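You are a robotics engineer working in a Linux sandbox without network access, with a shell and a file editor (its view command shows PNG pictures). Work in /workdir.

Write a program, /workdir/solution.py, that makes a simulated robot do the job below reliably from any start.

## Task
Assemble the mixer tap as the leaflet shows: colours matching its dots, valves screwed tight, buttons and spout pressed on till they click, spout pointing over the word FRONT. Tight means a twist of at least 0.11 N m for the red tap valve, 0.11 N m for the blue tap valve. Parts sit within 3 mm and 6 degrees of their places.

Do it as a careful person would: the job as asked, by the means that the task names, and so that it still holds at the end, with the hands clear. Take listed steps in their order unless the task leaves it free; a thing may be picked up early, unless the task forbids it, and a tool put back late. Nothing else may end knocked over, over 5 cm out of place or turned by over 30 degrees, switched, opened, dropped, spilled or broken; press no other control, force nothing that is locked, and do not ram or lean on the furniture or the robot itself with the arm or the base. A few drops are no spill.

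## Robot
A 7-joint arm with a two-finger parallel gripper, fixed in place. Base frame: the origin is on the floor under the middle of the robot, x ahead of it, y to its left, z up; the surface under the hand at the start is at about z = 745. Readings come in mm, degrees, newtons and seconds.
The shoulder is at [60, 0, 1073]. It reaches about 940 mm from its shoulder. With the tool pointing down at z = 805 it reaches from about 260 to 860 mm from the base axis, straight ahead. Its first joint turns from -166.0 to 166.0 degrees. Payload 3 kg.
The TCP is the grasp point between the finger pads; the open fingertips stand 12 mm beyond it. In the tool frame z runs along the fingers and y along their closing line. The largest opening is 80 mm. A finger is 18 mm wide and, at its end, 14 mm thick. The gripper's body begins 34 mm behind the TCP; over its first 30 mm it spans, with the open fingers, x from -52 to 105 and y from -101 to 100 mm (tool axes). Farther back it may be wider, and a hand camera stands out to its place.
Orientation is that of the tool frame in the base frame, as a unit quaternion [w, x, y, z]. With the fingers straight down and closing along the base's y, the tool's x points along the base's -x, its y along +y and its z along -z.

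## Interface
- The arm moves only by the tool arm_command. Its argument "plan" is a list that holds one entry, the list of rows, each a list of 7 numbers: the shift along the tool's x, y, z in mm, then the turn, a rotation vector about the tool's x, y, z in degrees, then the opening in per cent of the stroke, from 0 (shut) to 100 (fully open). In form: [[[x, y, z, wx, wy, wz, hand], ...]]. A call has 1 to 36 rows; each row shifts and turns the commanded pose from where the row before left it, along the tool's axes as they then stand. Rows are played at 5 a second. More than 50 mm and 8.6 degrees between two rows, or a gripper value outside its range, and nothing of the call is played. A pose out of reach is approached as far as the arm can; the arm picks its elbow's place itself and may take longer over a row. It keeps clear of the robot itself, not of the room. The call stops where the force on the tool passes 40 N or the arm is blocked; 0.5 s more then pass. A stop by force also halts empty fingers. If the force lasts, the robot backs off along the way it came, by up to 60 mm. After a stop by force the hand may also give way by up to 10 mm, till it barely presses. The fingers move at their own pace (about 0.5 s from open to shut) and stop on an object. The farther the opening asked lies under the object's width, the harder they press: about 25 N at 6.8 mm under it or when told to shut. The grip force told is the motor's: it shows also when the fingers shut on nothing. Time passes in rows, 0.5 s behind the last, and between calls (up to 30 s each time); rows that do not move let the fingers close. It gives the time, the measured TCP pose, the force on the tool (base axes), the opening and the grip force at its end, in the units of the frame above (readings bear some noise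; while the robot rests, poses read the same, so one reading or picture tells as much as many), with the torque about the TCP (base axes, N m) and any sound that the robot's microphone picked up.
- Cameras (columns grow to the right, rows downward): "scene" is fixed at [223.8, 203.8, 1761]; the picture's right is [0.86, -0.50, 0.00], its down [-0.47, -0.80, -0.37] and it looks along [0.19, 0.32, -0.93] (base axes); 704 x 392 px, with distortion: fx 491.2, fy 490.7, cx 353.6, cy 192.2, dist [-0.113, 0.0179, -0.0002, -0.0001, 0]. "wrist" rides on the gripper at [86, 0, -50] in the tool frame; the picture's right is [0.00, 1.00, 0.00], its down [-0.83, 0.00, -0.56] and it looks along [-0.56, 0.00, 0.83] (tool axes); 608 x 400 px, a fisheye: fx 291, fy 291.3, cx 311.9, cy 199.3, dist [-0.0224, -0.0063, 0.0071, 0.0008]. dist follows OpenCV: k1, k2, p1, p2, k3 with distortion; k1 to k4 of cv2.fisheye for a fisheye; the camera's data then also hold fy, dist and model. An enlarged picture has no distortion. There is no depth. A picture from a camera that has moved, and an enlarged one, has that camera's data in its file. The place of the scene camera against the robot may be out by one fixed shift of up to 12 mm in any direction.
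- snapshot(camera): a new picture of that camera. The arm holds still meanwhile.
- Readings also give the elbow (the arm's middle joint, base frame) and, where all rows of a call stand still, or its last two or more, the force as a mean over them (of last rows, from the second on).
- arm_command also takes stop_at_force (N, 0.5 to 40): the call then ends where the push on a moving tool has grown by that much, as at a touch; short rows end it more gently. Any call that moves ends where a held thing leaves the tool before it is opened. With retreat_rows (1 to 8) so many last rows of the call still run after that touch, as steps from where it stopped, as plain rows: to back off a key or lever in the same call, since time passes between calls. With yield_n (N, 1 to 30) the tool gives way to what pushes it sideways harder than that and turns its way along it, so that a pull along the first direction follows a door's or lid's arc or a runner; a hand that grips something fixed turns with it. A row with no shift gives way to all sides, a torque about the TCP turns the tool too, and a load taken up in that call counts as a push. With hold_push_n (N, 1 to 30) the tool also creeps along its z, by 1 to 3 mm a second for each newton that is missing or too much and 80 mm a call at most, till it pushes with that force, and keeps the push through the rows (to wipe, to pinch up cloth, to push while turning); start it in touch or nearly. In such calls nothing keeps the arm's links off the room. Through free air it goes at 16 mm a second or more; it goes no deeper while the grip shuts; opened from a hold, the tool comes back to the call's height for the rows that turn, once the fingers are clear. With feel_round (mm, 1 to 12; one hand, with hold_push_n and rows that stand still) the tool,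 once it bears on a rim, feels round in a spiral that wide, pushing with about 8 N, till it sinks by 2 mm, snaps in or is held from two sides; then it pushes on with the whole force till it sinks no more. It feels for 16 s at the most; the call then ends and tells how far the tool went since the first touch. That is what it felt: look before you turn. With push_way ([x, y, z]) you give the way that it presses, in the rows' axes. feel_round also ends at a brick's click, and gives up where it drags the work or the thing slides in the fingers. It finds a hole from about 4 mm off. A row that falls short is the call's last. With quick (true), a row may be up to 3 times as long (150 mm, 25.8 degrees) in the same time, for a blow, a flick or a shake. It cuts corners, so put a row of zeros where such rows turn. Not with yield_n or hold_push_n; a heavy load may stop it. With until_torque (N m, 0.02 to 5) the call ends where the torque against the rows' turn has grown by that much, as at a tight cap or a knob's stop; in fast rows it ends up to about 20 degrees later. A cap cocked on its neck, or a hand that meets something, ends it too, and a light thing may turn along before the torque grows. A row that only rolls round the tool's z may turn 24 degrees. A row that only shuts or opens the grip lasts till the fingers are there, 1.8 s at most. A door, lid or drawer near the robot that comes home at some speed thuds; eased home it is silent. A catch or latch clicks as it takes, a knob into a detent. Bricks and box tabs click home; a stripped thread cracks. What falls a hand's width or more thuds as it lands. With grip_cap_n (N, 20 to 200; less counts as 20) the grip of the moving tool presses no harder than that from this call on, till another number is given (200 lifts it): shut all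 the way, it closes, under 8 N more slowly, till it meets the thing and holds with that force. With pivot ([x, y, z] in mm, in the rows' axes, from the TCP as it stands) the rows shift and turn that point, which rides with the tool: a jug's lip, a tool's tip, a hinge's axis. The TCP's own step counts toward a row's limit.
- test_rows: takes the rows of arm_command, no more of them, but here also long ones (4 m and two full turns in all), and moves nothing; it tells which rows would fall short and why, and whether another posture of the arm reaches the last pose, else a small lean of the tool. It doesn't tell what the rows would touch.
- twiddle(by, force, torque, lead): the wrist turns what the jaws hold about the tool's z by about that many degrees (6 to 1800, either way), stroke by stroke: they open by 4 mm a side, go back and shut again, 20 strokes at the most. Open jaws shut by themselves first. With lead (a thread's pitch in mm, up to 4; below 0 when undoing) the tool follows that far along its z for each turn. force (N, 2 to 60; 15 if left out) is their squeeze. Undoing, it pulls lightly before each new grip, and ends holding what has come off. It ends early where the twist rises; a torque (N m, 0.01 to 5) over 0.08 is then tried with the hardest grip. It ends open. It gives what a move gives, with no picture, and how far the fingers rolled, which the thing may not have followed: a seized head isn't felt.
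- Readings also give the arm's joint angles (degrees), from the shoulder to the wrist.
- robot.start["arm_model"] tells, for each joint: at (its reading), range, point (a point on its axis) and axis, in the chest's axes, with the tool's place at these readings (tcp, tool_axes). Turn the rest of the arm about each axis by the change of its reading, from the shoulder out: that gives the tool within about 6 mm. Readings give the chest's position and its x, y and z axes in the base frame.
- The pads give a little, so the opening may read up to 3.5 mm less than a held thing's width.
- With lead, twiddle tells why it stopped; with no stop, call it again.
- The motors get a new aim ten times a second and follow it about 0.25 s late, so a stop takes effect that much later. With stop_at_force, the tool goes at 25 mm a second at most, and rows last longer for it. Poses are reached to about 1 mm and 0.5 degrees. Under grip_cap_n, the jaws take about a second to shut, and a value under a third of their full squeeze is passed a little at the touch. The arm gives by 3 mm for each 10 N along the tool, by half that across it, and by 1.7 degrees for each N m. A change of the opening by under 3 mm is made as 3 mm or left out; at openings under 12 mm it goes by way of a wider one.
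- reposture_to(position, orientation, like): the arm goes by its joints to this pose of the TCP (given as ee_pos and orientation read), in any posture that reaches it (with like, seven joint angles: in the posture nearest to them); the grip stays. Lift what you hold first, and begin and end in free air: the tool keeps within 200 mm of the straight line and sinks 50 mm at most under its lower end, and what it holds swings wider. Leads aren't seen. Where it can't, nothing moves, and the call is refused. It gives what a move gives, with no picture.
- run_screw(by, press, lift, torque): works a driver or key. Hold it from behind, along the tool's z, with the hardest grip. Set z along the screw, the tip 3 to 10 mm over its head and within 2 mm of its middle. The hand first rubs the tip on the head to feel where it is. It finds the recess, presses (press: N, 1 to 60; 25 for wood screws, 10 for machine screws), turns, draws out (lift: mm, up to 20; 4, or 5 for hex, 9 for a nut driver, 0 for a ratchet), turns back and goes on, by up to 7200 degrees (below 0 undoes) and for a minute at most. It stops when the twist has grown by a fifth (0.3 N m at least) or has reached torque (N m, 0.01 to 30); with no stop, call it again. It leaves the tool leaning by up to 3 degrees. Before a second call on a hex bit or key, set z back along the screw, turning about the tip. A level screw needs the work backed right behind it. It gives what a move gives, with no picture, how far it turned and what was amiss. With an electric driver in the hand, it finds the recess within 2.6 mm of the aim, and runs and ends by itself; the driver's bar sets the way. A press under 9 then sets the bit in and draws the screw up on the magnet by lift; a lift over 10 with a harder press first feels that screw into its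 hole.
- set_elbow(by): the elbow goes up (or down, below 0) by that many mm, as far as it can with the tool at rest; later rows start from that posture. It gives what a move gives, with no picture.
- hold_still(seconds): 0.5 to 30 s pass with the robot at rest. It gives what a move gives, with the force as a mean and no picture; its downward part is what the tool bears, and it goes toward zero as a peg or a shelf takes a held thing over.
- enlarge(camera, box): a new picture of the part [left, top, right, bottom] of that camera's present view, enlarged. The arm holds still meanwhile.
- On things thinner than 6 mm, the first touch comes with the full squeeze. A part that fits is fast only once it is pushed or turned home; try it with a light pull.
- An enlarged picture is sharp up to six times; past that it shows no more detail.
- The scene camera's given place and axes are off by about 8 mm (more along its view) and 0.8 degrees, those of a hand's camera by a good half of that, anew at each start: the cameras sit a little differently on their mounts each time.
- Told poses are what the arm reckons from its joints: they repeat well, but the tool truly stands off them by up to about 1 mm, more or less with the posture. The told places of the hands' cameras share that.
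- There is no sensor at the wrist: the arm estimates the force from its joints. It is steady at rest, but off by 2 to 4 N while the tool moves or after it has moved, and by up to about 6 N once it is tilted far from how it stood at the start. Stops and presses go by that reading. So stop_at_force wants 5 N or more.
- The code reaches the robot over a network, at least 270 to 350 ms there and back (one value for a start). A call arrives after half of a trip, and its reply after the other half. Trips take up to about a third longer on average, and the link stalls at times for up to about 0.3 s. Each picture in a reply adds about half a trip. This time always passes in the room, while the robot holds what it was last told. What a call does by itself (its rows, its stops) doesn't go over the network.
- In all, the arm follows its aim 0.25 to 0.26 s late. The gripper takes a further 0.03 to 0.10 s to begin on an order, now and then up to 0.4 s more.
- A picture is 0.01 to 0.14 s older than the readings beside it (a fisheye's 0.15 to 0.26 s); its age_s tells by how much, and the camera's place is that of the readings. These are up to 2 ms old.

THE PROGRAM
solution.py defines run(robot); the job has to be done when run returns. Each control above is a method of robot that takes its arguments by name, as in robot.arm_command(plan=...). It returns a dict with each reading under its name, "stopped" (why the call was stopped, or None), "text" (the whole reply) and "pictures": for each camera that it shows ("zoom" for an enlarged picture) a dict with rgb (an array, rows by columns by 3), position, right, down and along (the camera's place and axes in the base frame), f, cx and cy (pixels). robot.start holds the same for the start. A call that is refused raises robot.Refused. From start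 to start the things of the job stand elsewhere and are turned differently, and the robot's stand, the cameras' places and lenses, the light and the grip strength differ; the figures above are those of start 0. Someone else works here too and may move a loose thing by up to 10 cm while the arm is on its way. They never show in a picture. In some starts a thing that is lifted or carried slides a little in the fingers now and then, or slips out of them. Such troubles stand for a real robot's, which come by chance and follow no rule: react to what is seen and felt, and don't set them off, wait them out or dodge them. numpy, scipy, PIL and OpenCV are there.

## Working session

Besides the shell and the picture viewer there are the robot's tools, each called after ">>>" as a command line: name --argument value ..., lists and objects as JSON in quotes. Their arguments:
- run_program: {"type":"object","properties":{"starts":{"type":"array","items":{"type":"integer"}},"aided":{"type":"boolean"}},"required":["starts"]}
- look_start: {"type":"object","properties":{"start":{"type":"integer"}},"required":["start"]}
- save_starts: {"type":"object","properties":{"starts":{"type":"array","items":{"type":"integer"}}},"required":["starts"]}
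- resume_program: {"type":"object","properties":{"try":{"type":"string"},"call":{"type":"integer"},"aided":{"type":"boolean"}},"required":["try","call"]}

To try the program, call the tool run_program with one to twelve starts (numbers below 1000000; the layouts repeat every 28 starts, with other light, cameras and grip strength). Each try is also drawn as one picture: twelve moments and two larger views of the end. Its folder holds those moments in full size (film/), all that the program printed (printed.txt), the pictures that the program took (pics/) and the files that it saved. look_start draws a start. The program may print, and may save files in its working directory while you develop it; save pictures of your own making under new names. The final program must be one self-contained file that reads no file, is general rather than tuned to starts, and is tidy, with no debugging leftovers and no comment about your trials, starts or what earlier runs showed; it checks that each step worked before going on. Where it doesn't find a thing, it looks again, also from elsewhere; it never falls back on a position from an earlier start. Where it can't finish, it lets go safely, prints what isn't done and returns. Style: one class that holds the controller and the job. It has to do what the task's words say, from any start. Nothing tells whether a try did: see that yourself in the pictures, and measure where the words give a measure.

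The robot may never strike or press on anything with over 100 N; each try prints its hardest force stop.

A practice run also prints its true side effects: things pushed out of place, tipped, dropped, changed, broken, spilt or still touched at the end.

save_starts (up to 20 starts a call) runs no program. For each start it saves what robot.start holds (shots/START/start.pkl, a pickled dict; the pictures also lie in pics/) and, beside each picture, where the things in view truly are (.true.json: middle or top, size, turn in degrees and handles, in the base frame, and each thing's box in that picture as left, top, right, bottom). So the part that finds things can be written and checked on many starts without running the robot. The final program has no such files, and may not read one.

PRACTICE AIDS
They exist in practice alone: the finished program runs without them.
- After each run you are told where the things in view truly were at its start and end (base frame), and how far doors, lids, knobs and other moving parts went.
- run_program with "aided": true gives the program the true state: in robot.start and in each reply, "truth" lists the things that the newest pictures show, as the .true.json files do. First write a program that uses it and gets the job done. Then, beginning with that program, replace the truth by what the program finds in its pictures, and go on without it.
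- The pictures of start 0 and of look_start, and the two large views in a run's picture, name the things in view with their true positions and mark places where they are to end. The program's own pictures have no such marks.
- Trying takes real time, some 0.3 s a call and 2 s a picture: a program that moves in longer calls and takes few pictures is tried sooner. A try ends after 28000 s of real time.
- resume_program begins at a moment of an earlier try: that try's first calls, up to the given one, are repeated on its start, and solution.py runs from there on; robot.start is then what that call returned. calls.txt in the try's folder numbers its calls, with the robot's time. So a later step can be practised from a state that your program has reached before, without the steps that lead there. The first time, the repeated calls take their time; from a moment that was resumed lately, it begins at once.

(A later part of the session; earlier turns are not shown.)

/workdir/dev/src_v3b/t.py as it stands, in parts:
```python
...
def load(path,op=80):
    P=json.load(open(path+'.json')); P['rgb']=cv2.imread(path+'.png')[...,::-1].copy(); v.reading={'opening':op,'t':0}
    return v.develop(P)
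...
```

```bash
cd /workdir; n=$(grep -n "DONE blue button" runs/030_start113/log.txt | cut -d: -f1); tail -n +$n runs/030_start113/log.txt | grep -v " boards\| stock\| body\|test every" | sed -E 's/(-?[0-9]{3})\.[0-9]+/\1/g; s/, /,/g; s/the commanded pose is now the measured one//' | cut -c1-200 | head -150
```

```text
 962 DONE blue button 206 MB
 978 scan spout [[[766,281,772],0.46],[[673,176,772],0.32],[[673,176,772],0.32]] ['v105']
 994 near [0.57,-0.39,0.0] 0.53 v106
 994 both [767,280,772] 48.48 [0.0,0.0,1.0] 0.45
1000 width 21.3 lean 0.0 yaw 3.62 
1003 slid [28.36,28.21,0.0] 0.0
       !! 1010 arm_command stopped in row 21: the held thing left the tool;  [573,161,904] [-0.2,-1.4,0.4] 0.0 [9.8,12.6,7.7,129,-2.8,37.7,-203]
1010 TROUBLE the spout slipped out of the fingers
1019 changes 0 [[50.07,[632,147]],[47.56,[632,67.97]],[37.1,[676,193]],[40.72,[716,207]],[43.62,[748,121]],[25.95,[509,66.86]],[61.07,[815,309]],[21.6,[703,260]]]
1028 around [632,147,750] 1 [7] v108
1061 stray [636,147,761] [0.23,-0.96,-0.12] 0.48 False v109
1061 stray [636,147,761] [0.23,-0.96,-0.12] 0.48 False v110
1061 stray [636,147,761] [0.24,-0.96,-0.12] 0.48 False v111
1061 stray [636,147,761] [0.24,-0.96,-0.12] 0.48 False v112
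1061 stray [636,147,761] [0.23,-0.96,-0.12] 0.48 False v113
1061 stray [634,150,743] [0.2,-0.97,0.12] 0.37 False v114
1061 stray [636,149,755] [0.24,-0.97,-0.06] 0.35 False v115
1077 around [632,67.97,750] 1 [7] v116
1109 stray [636,147,761] [0.24,-0.97,-0.06] 0.51 True v117
1140 near [-0.22,-1.24,-2.47] 0.55 v118
1140 both [636,147,761] 13.91 [0.24,-0.97,-0.04] 0.51
1147 width 21.6 lean 49.0 yaw 59.05 
1162 held [26.68,0.6,40.09] was [28.31,0.0,38.95] [0.91,-0.03,2.3] 0.52 v119
1162 aside [-0.68,-0.5] 34.86
1166 aside [0.02,0.2] 26.56
1167 aside [-0.98,-0.1] 20.36
1170 lower 1.08 [-2.1,1.7,-2.9]
       !! 1174 arm_command out of reach,approached as far as the arm can: row 3 (row 3: joint 5,6 at its end (1 is at the shoulder); short by 10.0 mm and 0 [491,405,957] [-2.0,0.7,-2.5] 37.5 [94.8,42.
       !! 1176 arm_command out of reach,approached as far as the arm can: row 1 (row 1: joint 5,6 at its end (1 is at the shoulder); short by 32.0 mm and 0 [491,403,966] [-2.2,2.6,0.3] 79.5 [95.1,40.8
       !! 1178 reposture_to heard: snap [518,422,947] [-5.0,0.7,4.2] 79.5 [81.5,29.2,-29.2,109,128,-13.7,-77.5]
       !! 1178 reposture_to stopped: the force on the tool passed its limit at 44 N (the readings are from after the stop); the commanded pose is now the meas [518,422,947] [-5.0,0.7,4.2] 79.5 [81.5,2
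1178 changes 0 [[143,[532,332]],[144,[557,500]],[151,[544,570]],[56.8,[603,349]],[131,[516,652]],[44.84,[673,362]],[84.09,[710,608]],[92.84,[825,248]]]
       !! 1186 arm_command out of reach,approached as far as the arm can: row 22 (row 22: joint 6,7 at its end (1 is at the shoulder); short by 2.0 mm and  [484,368,995] [-1.5,0.4,2.7] 79.5 [0.5,20.8,
       !! 1187 arm_command out of reach,approached as far as the arm can: row 2 (row 2: joint 6,7 at its end (1 is at the shoulder); short by 6.0 mm and 5. [483,370,994] [-0.2,-1.2,-0.1] 79.5 [1.1,20.
       !! 1188 arm_command out of reach,approached as far as the arm can: row 2 (row 2: joint 6,7 at its end (1 is at the shoulder); short by 9.0 mm and 5. [482,373,992] [-2.2,-0.7,0.3] 79.5 [-0.2,21.
       !! 1190 arm_command out of reach,approached as far as the arm can: row 2 (row 2: joint 6,7 at its end (1 is at the shoulder); short by 2.0 mm and 5. [481,373,991] [-0.6,-1.2,1.0] 79.5 [-0.6,21.
       !! 1191 arm_command out of reach,approached as far as the arm can: row 2 (row 2: joint 6,7 at its end (1 is at the shoulder); short by 14.0 mm and 5 [479,378,989] [-0.9,-0.9,1.2] 79.5 [0.8,21.6
       !! 1193 arm_command out of reach,approached as far as the arm can: row 4 (row 4: joint 6,7 at its end (1 is at the shoulder); short by 4.0 mm and 3. [480,377,990] [-2.6,-1.7,1.4] 79.5 [-1.8,22.
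       !! 1194 arm_command out of reach,approached as far as the arm can: row 2 (row 2: joint 6,7 at its end (1 is at the shoulder); short by 2.0 mm and 4. [480,376,987] [-0.4,-2.0,0.9] 79.5 [-1.2,21.
       !! 1196 arm_command out of reach,approached as far as the arm can: row 2 (row 2: joint 6,7 at its end (1 is at the shoulder); short by 3.0 mm and 4. [480,376,985] [-1.9,1.1,1.7] 79.5 [-1.3,22.2
1196 target [-0.07,0.24,0.0] 0.46 v121
1196 seat [0.25,0.67,-2.04] [-1.46,-0.22,-2.54] 0.11 v122 v123
1196 seat [-3.69,-2.45,0.57] [-0.36,-6.24,-3.32] 0.16 v124 v125
       !! 1206 arm_command out of reach,approached as far as the arm can: row 4 (row 4: joint 6,7 at its end (1 is at the shoulder); short by 6.0 mm and 4. [477,374,991] [-0.6,-0.2,-0.7] 79.5 [-2.9,21
1233 scan spout [[[802,312,772],0.23],[[659,336,772],0.21],[[659,337,772],0.2]] ['v127']
1250 scan spout [[[185,681,772],0.21],[[270,788,772],0.19],[[165,685,772],0.19]] ['v128']
1273 changes -45 [[57.34,[549,380]],[36.0,[612,403]],[36.55,[644,461]],[14.28,[578,477]],[29.21,[713,233]],[20.09,[658,223]],[30.82,[810,320]],[11.89,[846,354]]]
1276 around [440,99.8,750] 1 [1] v129
1309 stray [328,83.81,773] [0.16,0.0,0.99] 0.34 False v130
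1319 changes 45 [[57.82,[599,486]],[34.99,[263,643]],[32.46,[321,720]],[26.26,[347,749]],[40.47,[279,800]],[29.24,[198,697]],[21.34,[229,742]]]
1323 changes 0 [[51.3,[506,532]],[48.87,[677,363]],[29.43,[618,465]],[35.09,[660,468]],[21.89,[655,325]],[47.15,[817,308]],[20.88,[678,232]],[13.0,[617,264]]]
1344 around [506,532,750] 4 [6] v132
1377 stray [597,394,779] [-0.15,0.2,0.97] 0.43 True v133
1390 near [0.51,-1.3,-4.58] 0.18 v134
1390 TROUBLE the spout is not where it was seen
1396 around [545,449,749] 4 [6] v135
1428 stray [563,361,733] [0.3,-0.12,0.95] 0.45 False v136
1428 stray [605,349,757] [-0.12,0.06,0.99] 0.37 False v137
1428 stray [614,380,787] [-0.16,0.07,0.98] 0.36 False v138
1428 stray [611,383,795] [-0.06,-0.02,1.0] 0.34 False v139
1428 stray [598,351,826] [0.67,0.74,0.02] 0.23 False v140
1428 stray [602,349,818] [0.67,0.74,0.07] 0.22 False v141
1450 changes 0 [[27.68,[618,462]],[22.01,[567,426]],[33.76,[660,468]],[27.33,[660,363]],[60.29,[817,308]],[22.06,[655,322]],[39.86,[716,208]],[36.94,[678,192]]]
1470 around [618,462,750] 3 [7] v143
1503 stray [577,350,756] [-0.07,0.13,0.99] 0.37 False v144
1503 stray [596,352,786] [-0.05,0.08,1.0] 0.35 False v145
1503 stray [605,356,832] [-0.68,0.49,0.55] 0.25 False v146
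1503 stray [489,472,825] [0.71,-0.56,0.43] 0.24 False v147
1503 stray [490,475,836] [0.72,-0.67,0.16] 0.23 False v148
1503 stray [482,468,823] [0.89,-0.45,0.01] 0.2 False v149
1503 stray [754,474,771] [-0.74,0.61,0.29] 0.2 False v150
1515 around [567,426,750] 4 [7] v151
1548 stray [536,402,813] [-0.0,-0.01,1.0] 0.51 True v152
1566 near [0.7,-0.34,-0.49] 0.65 v153
1566 both [536,402,813] 84.85 [0.01,0.01,1.0] 0.56
1573 width 21.3 lean 0.0 yaw -140 
1577 TROUBLE the spout did not come free
1582 around [530,336,749] 3 [2] v154
1615 stray [478,455,799] [-0.01,-0.29,0.96] 0.32 False v155
1615 stray [639,317,746] [-0.15,0.1,0.98] 0.26 False v156
1630 changes 0 [[34.4,[660,468]],[28.88,[619,464]],[38.15,[676,191]],[42.11,[716,208]],[20.13,[565,424]],[60.17,[817,308]],[23.86,[660,363]],[23.06,[655,322]]]
1650 around [660,468,750] 1 [7] v158
1682 stray [651,564,769] [0.2,-0.12,0.97] 0.29 False v159
1682 stray [710,450,787] [-0.1,-0.02,0.99] 0.26 False v160
1682 stray [774,496,798] [-0.74,-0.67,-0.04] 0.25 False v161
1682 stray [761,512,802] [-0.69,-0.51,0.51] 0.23 False v162
1682 stray [794,466,806] [-0.66,-0.66,-0.37] 0.23 False v163
1682 stray [805,509,761] [-0.62,0.78,0.07] 0.22 False v164
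1682 stray [798,466,811] [-0.74,-0.67,0.06] 0.18 False v165
1696 around [619,464,750] 3 [7] v166
1728 stray [602,344,810] [-0.11,0.36,0.93] 0.38 False v167
1728 stray [649,599,732] [-0.1,-0.3,0.95] 0.32 False v168
1728 stray [773,520,798] [-0.74,-0.65,-0.15] 0.25 False v169
1728 stray [494,470,832] [0.73,-0.61,0.31] 0.24 False v170
1728 stray [750,480,768] [-0.74,0.55,0.38] 0.22 False v171
1728 stray [460,475,817] [0.75,-0.63,0.2] 0.19 False v172
1728 stray [500,456,834] [1.0,-0.0,-0.01] 0.17 False v173
1739 around [676,191,750] 2 [4] v174
1771 stray [573,310,771] [0.11,-0.09,0.99] 0.27 False v175
1771 stray [717,140,775] [0.07,-0.03,1.0] 0.17 False v176
1771 stray [745,113,753] [-0.08,0.16,0.98] 0.09 False v177
1771 stray [736,120,749] [0.01,0.09,1.0] 0.09 False v178
1777 around [716,208,750] 3 [4] v179
1810 stray [669,222,722] [-0.03,0.05,1.0] 0.36 False v180
1810 stray [694,210,798] [-0.09,0.2,0.98] 0.25 False v181
1810 stray [584,319,804] [0.13,-0.02,0.99] 0.19 False v182
1810 stray [775,325,748] [-0.2,-0.16,0.96] 0.19 False v183
1817 around [565,424,750] 4 [7] v184
1849 stray [537,402,814] [-0.01,-0.01,1.0] 0.53 True v185
1865 near [0.06,0.05,-0.7] 0.61 v186
1865 both [537,402,813] 84.76 [0.0,0.0,1.0] 0.57
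1871 width 21.3 lean 0.0 yaw -140 
1875 TROUBLE the spout did not come free
1881 around [531,336,749] 3 [4] v187
1913 stray [587,338,814] [-0.26,0.12,0.96] 0.28 False v188
1913 stray [540,337,781] [-0.25,0.31,0.92] 0.22 False v189
1913 stray [561,317,819] [-0.07,0.11,0.99] 0.19 False v190
1913 stray [536,217,771] [-0.1,0.12,0.99] 0.16 False v191
1928 changes 0 [[22.27,[564,426]],[34.51,[660,468]],[38.26,[676,191]],[42.68,[716,208]],[28.18,[616,467]],[24.28,[657,363]],[23.38,[654,324]],[60.5,[817,308]]]
1949 around [564,426,750] 4 [7] v193
1982 stray [537,402,814] [-0.0,-0.01,1.0] 0.54 True v194
2001 near [0.73,-1.49,-1.75] 0.62 v195
2001 both [536,402,814] 84.8 [0.01,0.0,1.0] 0.55
2008 width 21.3 lean 0.0 yaw -140 
2012 TROUBLE the spout did not come free
2017 around [530,336,749] 3 [4] v196
2050 stray [537,402,813] [-0.0,-0.01,1.0] 0.54 True v197
2062 near [0.29,-0.77,-0.4] 0.61 v198
2062 both [537,402,814] 84.69 [0.0,-0.01,1.0] 0.57
2068 width 21.3 lean 0.0 yaw -140 
       !! 2070 arm_command heard: pop [532,348,917] [-1.2,-4.0,2.7] 21.3 [13.3,19.6,23.8,118,-11.2,44.0,-40.6]
2072 TROUBLE the spout did not come free
2078 around [531,337,749] 3 [2] v199
2110 stray [476,453,813] [0.24,-0.36,0.9] 0.28 False v200
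2110 stray [539,361,779] [0.01,-0.17,0.99] 0.25 False v201
2125 changes 0 [[32.25,[616,458]],[35.21,[659,464]],[45.16,[716,208]],[23.72,[644,317]],[21.29,[564,426]],[37.95,[676,191]],[59.71,[817,308]],[22.53,[653,362]]]
2146 around [616,458,750] 3 [7] v203
2178 stray [600,348,818] [-0.09,0.35,0.93] 0.41 True v204
2197 near [0.31,3.64,-0.79] 0.21 v205
2197 TROUBLE the spout is not where it was seen
2203 around [550,408,749] 4 [7] v206
2235 stray [563,367,770] [0.14,-0.04,0.99] 0.35 False v207
2235 stray [603,368,752] [0.05,0.01,1.0] 0.35 False v208
2235 stray [603,341,796] [-0.11,0.35,0.93] 0.34 False v209
2235 stray [601,338,794] [-0.72,0.68,-0.13] 0.26 False v210
2235 stray [609,339,793] [-0.8,0.47,0.38] 0.22 False v211
2235 stray [602,333,790] [-0.46,0.78,0.42] 0.18 False v212
2235 stray [588,352,814] [-0.77,0.63,0.03] 0.18 False v213
2255 changes 0 [[35.66,[656,469]],[28.72,[618,459]],[21.1,[562,424]],[23.85,[650,362]],[59.95,[815,309]],[21.58,[643,315]],[43.88,[716,208]],[37.99,[678,192]]]
2276 around [656,469,750] 1 [6] v215
```

```bash
cd /workdir; n=$(grep -n "DONE blue button" runs/030_start116/log.txt | cut -d: -f1); tail -n +$n runs/030_start116/log.txt | grep -v " boards\| body\|test every" | sed -E 's/(-?[0-9]{3})\.[0-9]+/\1/g; s/, /,/g; s/the commanded pose is now the measured one//' | cut -c1-200 | head -70; grep -B6 -A3 "out of reach" runs/030_start106/log.txt | cut -c1-300
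```

```text
 731 DONE blue button 208 MB
 741 stock [0.17,-0.83,0.0] -0.14 0.46 v090
 749 scan spout [[[735,361,772],0.56],[[735,361,772],0.56],[[635,262,772],0.41]] ['v091']
 764 near [0.32,-0.13,0.0] 0.55 v092
 764 both [735,361,772] 44.92 [0.0,0.0,1.0] 0.53
 770 width 21.2 lean 0.0 yaw -0.1 
 781 held [54.48,-0.13,102] was [54.0,0.0,103] [-0.29,-2.31,0.86] 0.58 v093
 781 target [0.28,0.58,0.0] 0.55 v094
 785 held [54.21,-0.3,102] was [54.48,-0.13,102] [0.29,1.56,-0.57] 0.51 v095
 785 target [0.19,-0.07,0.0] 0.5 v096
 790 held [54.59,-0.14,102] was [54.21,-0.3,102] [-0.26,-1.74,0.5] 0.56 v097
 790 target [-0.02,0.2,0.0] 0.56 v098
 794 held [54.4,-0.34,102] was [54.59,-0.14,102] [0.31,1.53,-0.57] 0.53 v099
 794 target [0.01,-0.13,0.0] 0.5 v100
 794 TROUBLE the spout could not be lined up
 814 scan spout [[[735,360,772],0.48],[[735,360,772],0.34],[[735,360,772],0.33]] ['v101']
 830 near [0.44,0.07,0.0] 0.55 v102
 830 both [735,360,772] 44.65 [0.0,0.0,1.0] 0.51
 836 width 21.2 lean 0.0 yaw -0.37 
 847 held [54.94,0.31,102] was [54.0,0.0,103] [-0.57,-2.33,0.89] 0.58 v103
 847 target [0.02,0.01,0.0] 0.56 v104
 851 held [54.61,0.16,102] was [54.94,0.31,102] [0.32,1.59,-0.64] 0.52 v105
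 851 target [0.27,0.01,0.0] 0.53 v106
 856 held [55.0,0.31,102] was [54.61,0.16,102] [-0.26,-1.64,0.51] 0.56 v107
 856 target [-0.35,-0.16,0.0] 0.53 v108
 860 held [54.66,0.19,103] was [55.0,0.31,102] [0.27,1.77,-0.54] 0.53 v109
 860 target [0.11,0.11,0.0] 0.54 v110
 860 TROUBLE the spout could not be lined up
 878 scan spout [[[708,366,772],0.32],[[599,390,772],0.29],[[731,353,772],0.28]] ['v111']
 894 near [-1.46,-4.47,0.0] 0.18 v112
 894 TROUBLE the spout is not where it was seen
 897 around [661,320,749] 2 [7] v113
 930 stray [712,357,794] [-0.77,0.57,-0.27] 0.47 True v114
 954 near [-0.03,-0.29,-3.17] 0.62 v115
 954 both [712,358,792] 52.82 [-0.78,0.58,-0.25] 0.53
 960 width 21.6 lean 0.0 yaw -81.7 
 965 lay down [411,178,771] 104 [np.True_,True,60.34] True
 985 around [411,178,749] 1 [7] v116
1018 stray [484,219,762] [-0.92,0.39,-0.07] 0.51 True v117
1043 near [-0.16,0.64,-3.52] 0.56 v118
1043 both [484,220,760] 66.61 [-0.92,0.4,-0.06] 0.54
1050 width 21.6 lean 49.0 yaw -68.37 
1063 held [27.61,-0.46,39.82] was [29.19,0.0,38.1] [0.78,0.25,-2.68] 0.44 v119
1063 aside [-1.67,-0.01] 36.58
1067 aside [-0.07,0.59] 26.48
1069 aside [0.25,-0.22] 19.67
1072 lower 1.17 [-1.4,0.6,-5.1]
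1089 target [-0.0,-0.0,0.0] 0.35 v120
1089 seat [0.08,0.2,-0.8] [-3.05,-1.37,-140] 0.56 v121 v122
1100 near [-0.28,-0.92,0.87] 0.56 v123
1100 both [501,438,815] -95.26 [0.0,0.05,1.0] 0.53
1106 width 21.2 lean 0.0 yaw -140 
1116 held [59.84,-0.37,99.81] was [59.45,-0.08,99.96] [0.11,-0.15,0.05] 0.54 v124
1116 target [-0.25,-0.01,0.0] 0.52 v125
1116 aside [-0.04,0.03] 36.27
1122 aside [-0.04,-0.27] 26.77
1124 aside [0.16,0.33] 20.07
1126 lower 1.07 [0.6,-0.8,-4.4]
1129 press -0.73 [0.7,-1.1,-3.3] False
1130 press -0.89 [0.3,-1.7,-0.1] False
1131 press -1.08 [-1.4,-3.3,4.7] False
1132 press -1.34 [-2.7,-5.0,8.9] False
1133 press -1.74 [-4.5,-6.7,12.7] False
1134 press -2.23 [-5.9,-8.2,15.7] False
       !! 1135 arm_command heard: snap [463,400,916] [-5.1,-9.2,18.4] 21.2 [56.3,17.1,-11.8,120,4.7,46.1,-183]
1135 press -2.69 [-5.1,-9.2,18.4] True
1143 target [0.2,-0.03,0.0] 0.37 v126
1143 seat [-0.16,-0.14,-2.16] [-0.12,-0.28,-0.33] 0.54 v127 v128
1143 DONE spout 208 MB
 193.7 stray [472.34, 330.0, 757.09] [-0.82, 0.57, -0.05] 0.44 True v025
 193.7 test every row is in reach
 209.9 near [-0.11, 0.01, -0.87] 0.38 v026
 209.9 both [472.29, 330.08, 756.79] -124.65 [-0.82, 0.57, -0.05] 0.41
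 209.9 test every row is in reach
 216.1 width 22.4 lean 49.0 yaw -79.61 
       !! 226.1 arm_command out of reach, approached as far as the arm can: row 29 (row 29: joint 1, 2 at its end (1 is at the shoulder); short by 8.0 mm and  [523.4, 442.9, 865.6] [1.2, -1.9, -0.7] 18.3 [163.7, -98.7, -91.4, 118.5, -140.4, 108.0, 71.5]
 226.1 TROUBLE the arm was stopped on its way: out of reach
 226.1 test would fall short: row 3 (row 3: joint 1 at its end (1 is at the shoulder); short by 39.0 mm and 0.0 degrees; a
 226.1 test would fall short: row 3 (row 3: joint 1 at its end (1 is at the shoulder); short by 39.0 mm and 0.0 degrees; a
 226.1 test every row is in reach
```

View /workdir/runs/030_start113/film.png

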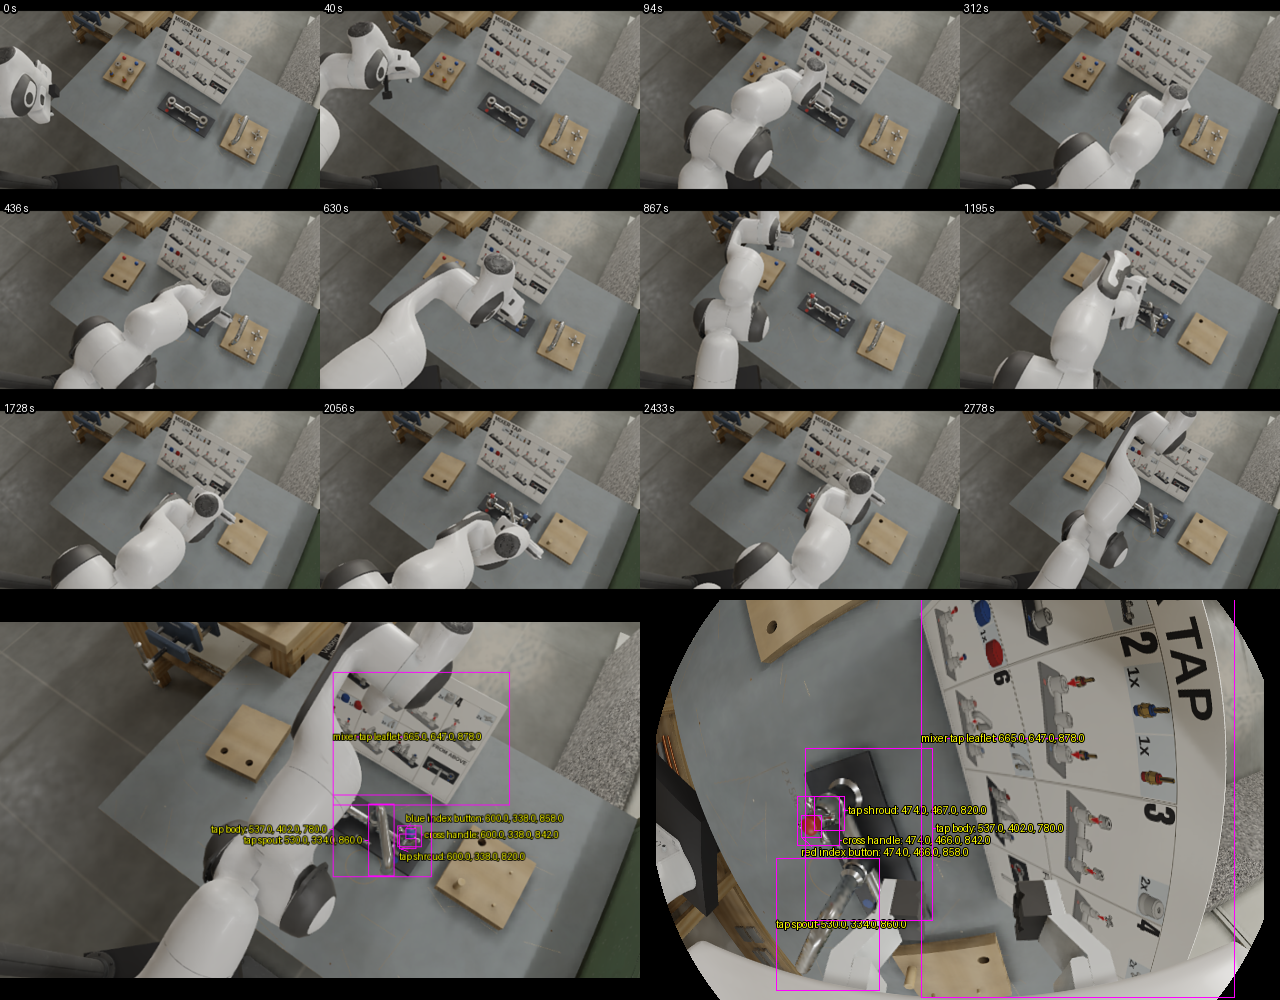

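```bash
cd /workdir; grep -n " 11[4-7][0-9]\.[0-9] s" runs/030_start113/calls.txt | cut -d: -f2 | tr '\n' ';'; echo; grep "!!" runs/030_start113/log.txt | sed -n 1,60p | grep " 117[0-9]\.\| 118[0-7]" | sed -E 's/out of reach, approached as far as the arm can//' | cut -c1-330; grep " 2[0-3][0-9]\.[0-9] s" runs/030_start106/calls.txt | tr '\n' ';'; python3 -c "
import pickle
m=pickle.load(open('shots/12/start.pkl','rb'))['arm_model']; print(m)"; cat src/z_exp.py; cat dev/reach.py
```

```text
345 1140.8 s arm_command;346 1141.2 s enlarge;347 1142.7 s test_rows;348 1145.9 s arm_command;349 1147.1 s arm_command;350 1149.3 s arm_command;351 1150.4 s arm_command;352 1158.5 s arm_command;353 1160.3 s arm_command;354 1162.3 s arm_command;355 1162.7 s enlarge;356 1164.7 s arm_command;357 1166.0 s hold_still;358 1167.9 s arm_command;359 1170.8 s arm_command;360 1172.0 s arm_command;361 1173.3 s arm_command;362 1174.9 s arm_command;363 1176.5 s arm_command;364 1178.8 s reposture_to;365 1179.2 s snapshot;
       !! 1174.9 arm_command : row 3 (row 3: joint 5, 6 at its end (1 is at the shoulder); short by 10.0 mm and 0 [491.5, 405.2, 957.9] [-2.0, 0.7, -2.5] 37.5 [94.8, 42.3, -47.8, 96.5, 163.5, -33.0, -101.7]
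       !! 1176.5 arm_command : row 1 (row 1: joint 5, 6 at its end (1 is at the shoulder); short by 32.0 mm and 0 [491.5, 403.5, 966.9] [-2.2, 2.6, 0.3] 79.5 [95.1, 40.8, -48.0, 97.3, 162.6, -32.8, -101.6]
       !! 1178.8 reposture_to heard: snap [518.7, 422.4, 947.8] [-5.0, 0.7, 4.2] 79.5 [81.5, 29.2, -29.2, 109.5, 128.3, -13.7, -77.5]
       !! 1178.8 reposture_to stopped: the force on the tool passed its limit at 44 N (the readings are from after the stop); the commanded pose is now the meas [518.7, 422.4, 947.8] [-5.0, 0.7, 4.2] 79.5 [81.5, 29.2, -29.2, 109.5, 128.3, -13.7, -77.5]
       !! 1186.4 arm_command : row 22 (row 22: joint 6, 7 at its end (1 is at the shoulder); short by 2.0 mm and  [484.5, 368.5, 995.2] [-1.5, 0.4, 2.7] 79.5 [0.5, 20.8, 58.3, 118.8, 112.8, -32.7, -209.0]
       !! 1187.6 arm_command : row 2 (row 2: joint 6, 7 at its end (1 is at the shoulder); short by 6.0 mm and 5. [483.6, 370.4, 994.4] [-0.2, -1.2, -0.1] 79.5 [1.1, 20.6, 57.9, 119.4, 111.3, -32.3, -208.9]
73 204.2 s arm_command;74 209.9 s arm_command;75 210.2 s enlarge;76 211.3 s test_rows;77 214.8 s arm_command;78 216.1 s arm_command;79 218.3 s arm_command;80 219.3 s arm_command;81 226.1 s arm_command;82 226.5 s test_rows;83 226.9 s test_rows;84 227.3 s test_rows;85 227.7 s test_rows;86 228.1 s test_rows;87 228.5 s test_rows;88 228.8 s test_rows;89 229.2 s test_rows;90 235.9 s arm_command;91 238.1 s arm_command;{'at': [57.04, -2.81, 0.21, 124.59, -0.06, 58.23, 57.47], 'range': [[-164.0, 164.0], [-99.0, 99.0], [-164.0, 164.0], [6.0, 174.0], [-164.0, 164.0], [-33.0, 179.0], [-209.0, 119.0]], 'point': [[60.0, 0.0, 0.0], [60.0, 0.0, 0.0], [51.6, -13.0, 315.6], [96.1, 56.3, 319.7], [296.3, 367.4, 187.6], [296.3, 367.4, 187.6], [343.9, 441.3, 80.6]], 'axis': [[0.0, 0.0, 1.0], [-0.839, 0.5441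, 0.0], [-0.0267, -0.0412, 0.9988], [-0.841, 0.541, -0.0002], [0.46, 0.7149, -0.5266], [-0.8413, 0.5406, -0.001], [0.0008, -0.0006, -1.0]], 'slides': [False, False, False, False, False, False, False], 'tcp': [344.0, 441.3, -19.4], 'tool_axes': [[-1.0, 0.0034, -0.0008], [0.0034, 1.0, -0.0006], [0.0008, -0.0006, -1.0]]}


def run(robot):
    print(robot.start["joint angles"], robot.start["elbow"], robot.start["ee_pos"], robot.start["orientation"])
    robot.start = {**robot.start, **robot.snapshot(camera="wrist")}
    j = MixerTapJob(robot)
    print("yaw-az", wrap(heading(j.tool[:3, 0]) - j.bearing(j.tool[:3, 3])))
    for k in range(3):
        try:
            j.look_down(np.array([565., 374, 807]), 60, 30)
        except Trouble as t:
            print(t, j.reading["text"][:400])
        print(j.reading["joint angles"], j.reading["elbow"], j.reading["ee_pos"], wrap(heading(j.tool[:3, 0]) - j.bearing(j.tool[:3, 3])))
    goal = frame([480, 420, 1000], pointing(225))
    q = np.roll(Rotation.from_matrix(goal[:3, :3]).as_quat(), 1)
    r = robot.reposture_to(position=goal[:3, 3].tolist(), orientation=q.tolist(), like=[45, 0, 0, 125, 0, 55, 0])
    print(r["text"][:600])
import numpy as np
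from scipy.spatial.transform import Rotation as Rot
np.set_printoptions(precision=1,suppress=True,linewidth=170)
def ori(yaw,lean=0.0,roll=0.0):
    return Rot.from_euler('z',yaw,degrees=True).as_matrix()@np.diag([1.,-1,-1])@Rot.from_euler('XY',[roll,lean],degrees=True).as_matrix()
BOX=np.array([[-21,21,-102,102,-112,-34],[-53,-30,-17,17,-88,-48],[72,106,-13,13,-75,-36],[-42,42,-42,42,-200,-108],[-22,22,-95,0,-150,-113],[-8,8,90,108,-135,-80]],float)
def spout():
    P=[(30.5,z) for z in np.arange(771,836,5)]+[(30.5-35+35*np.cos(a),836+35*np.sin(a)) for a in np.linspace(0,np.pi/2,12)]+[(u,871) for u in np.arange(-80,-4,5)]+[(-80.5-25*np.sin(a),846+25*np.cos(a)) for a in np.linspace(0,np.pi/2,8)]+[(-105.5,z) for z in np.arange(771,846,5)]
    P=np.array(P); return np.c_[P[:,0],95+0*P[:,0],P[:,1]]   # x=u, y=-v
SP=spout()
def clear(p,R):
    q=(SP-p)@R
    d=np.maximum(np.maximum(BOX[:,None,0::2]-q,q-BOX[:,None,1::2]),0)
    c=np.linalg.norm(d,axis=2).min()-11
    cs=np.array([[b[i],b[2+j],b[4+k]] for b in BOX for i in(0,1) for j in (0,1) for k in (0,1)])
    return c,(cs@R.T+p)[:,2].min()-771
def wrist(p,R,S):
    F=p-207*R[:,2]-S; a=F@R[:,2]; return np.hypot(a,np.sqrt(F@F-a*a)-88)
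if __name__=='__main__':
  for u,v in [(745,460),(795,360),(795,410),(745,510),(757,496),(795,460)]:
    S=np.array([42.4-u,-(42.4-v),1073]); p=np.array([0,0,786.])
    for rolls in ([0],[-5,5],[-10,10],[-15,15]):
        best=[]
        for yaw in range(-180,180,5):
            for lean in range(-45,46,2):
                for roll in rolls:
                    R=ori(yaw,lean,roll); w=wrist(p,R,S)
                    if w<712:
                        c,f=clear(p,R); best.append((min(c,f+3),c,f,yaw,lean,roll,w))
        best.sort(reverse=True); print((u,v),rolls,np.array(best[0]))
```

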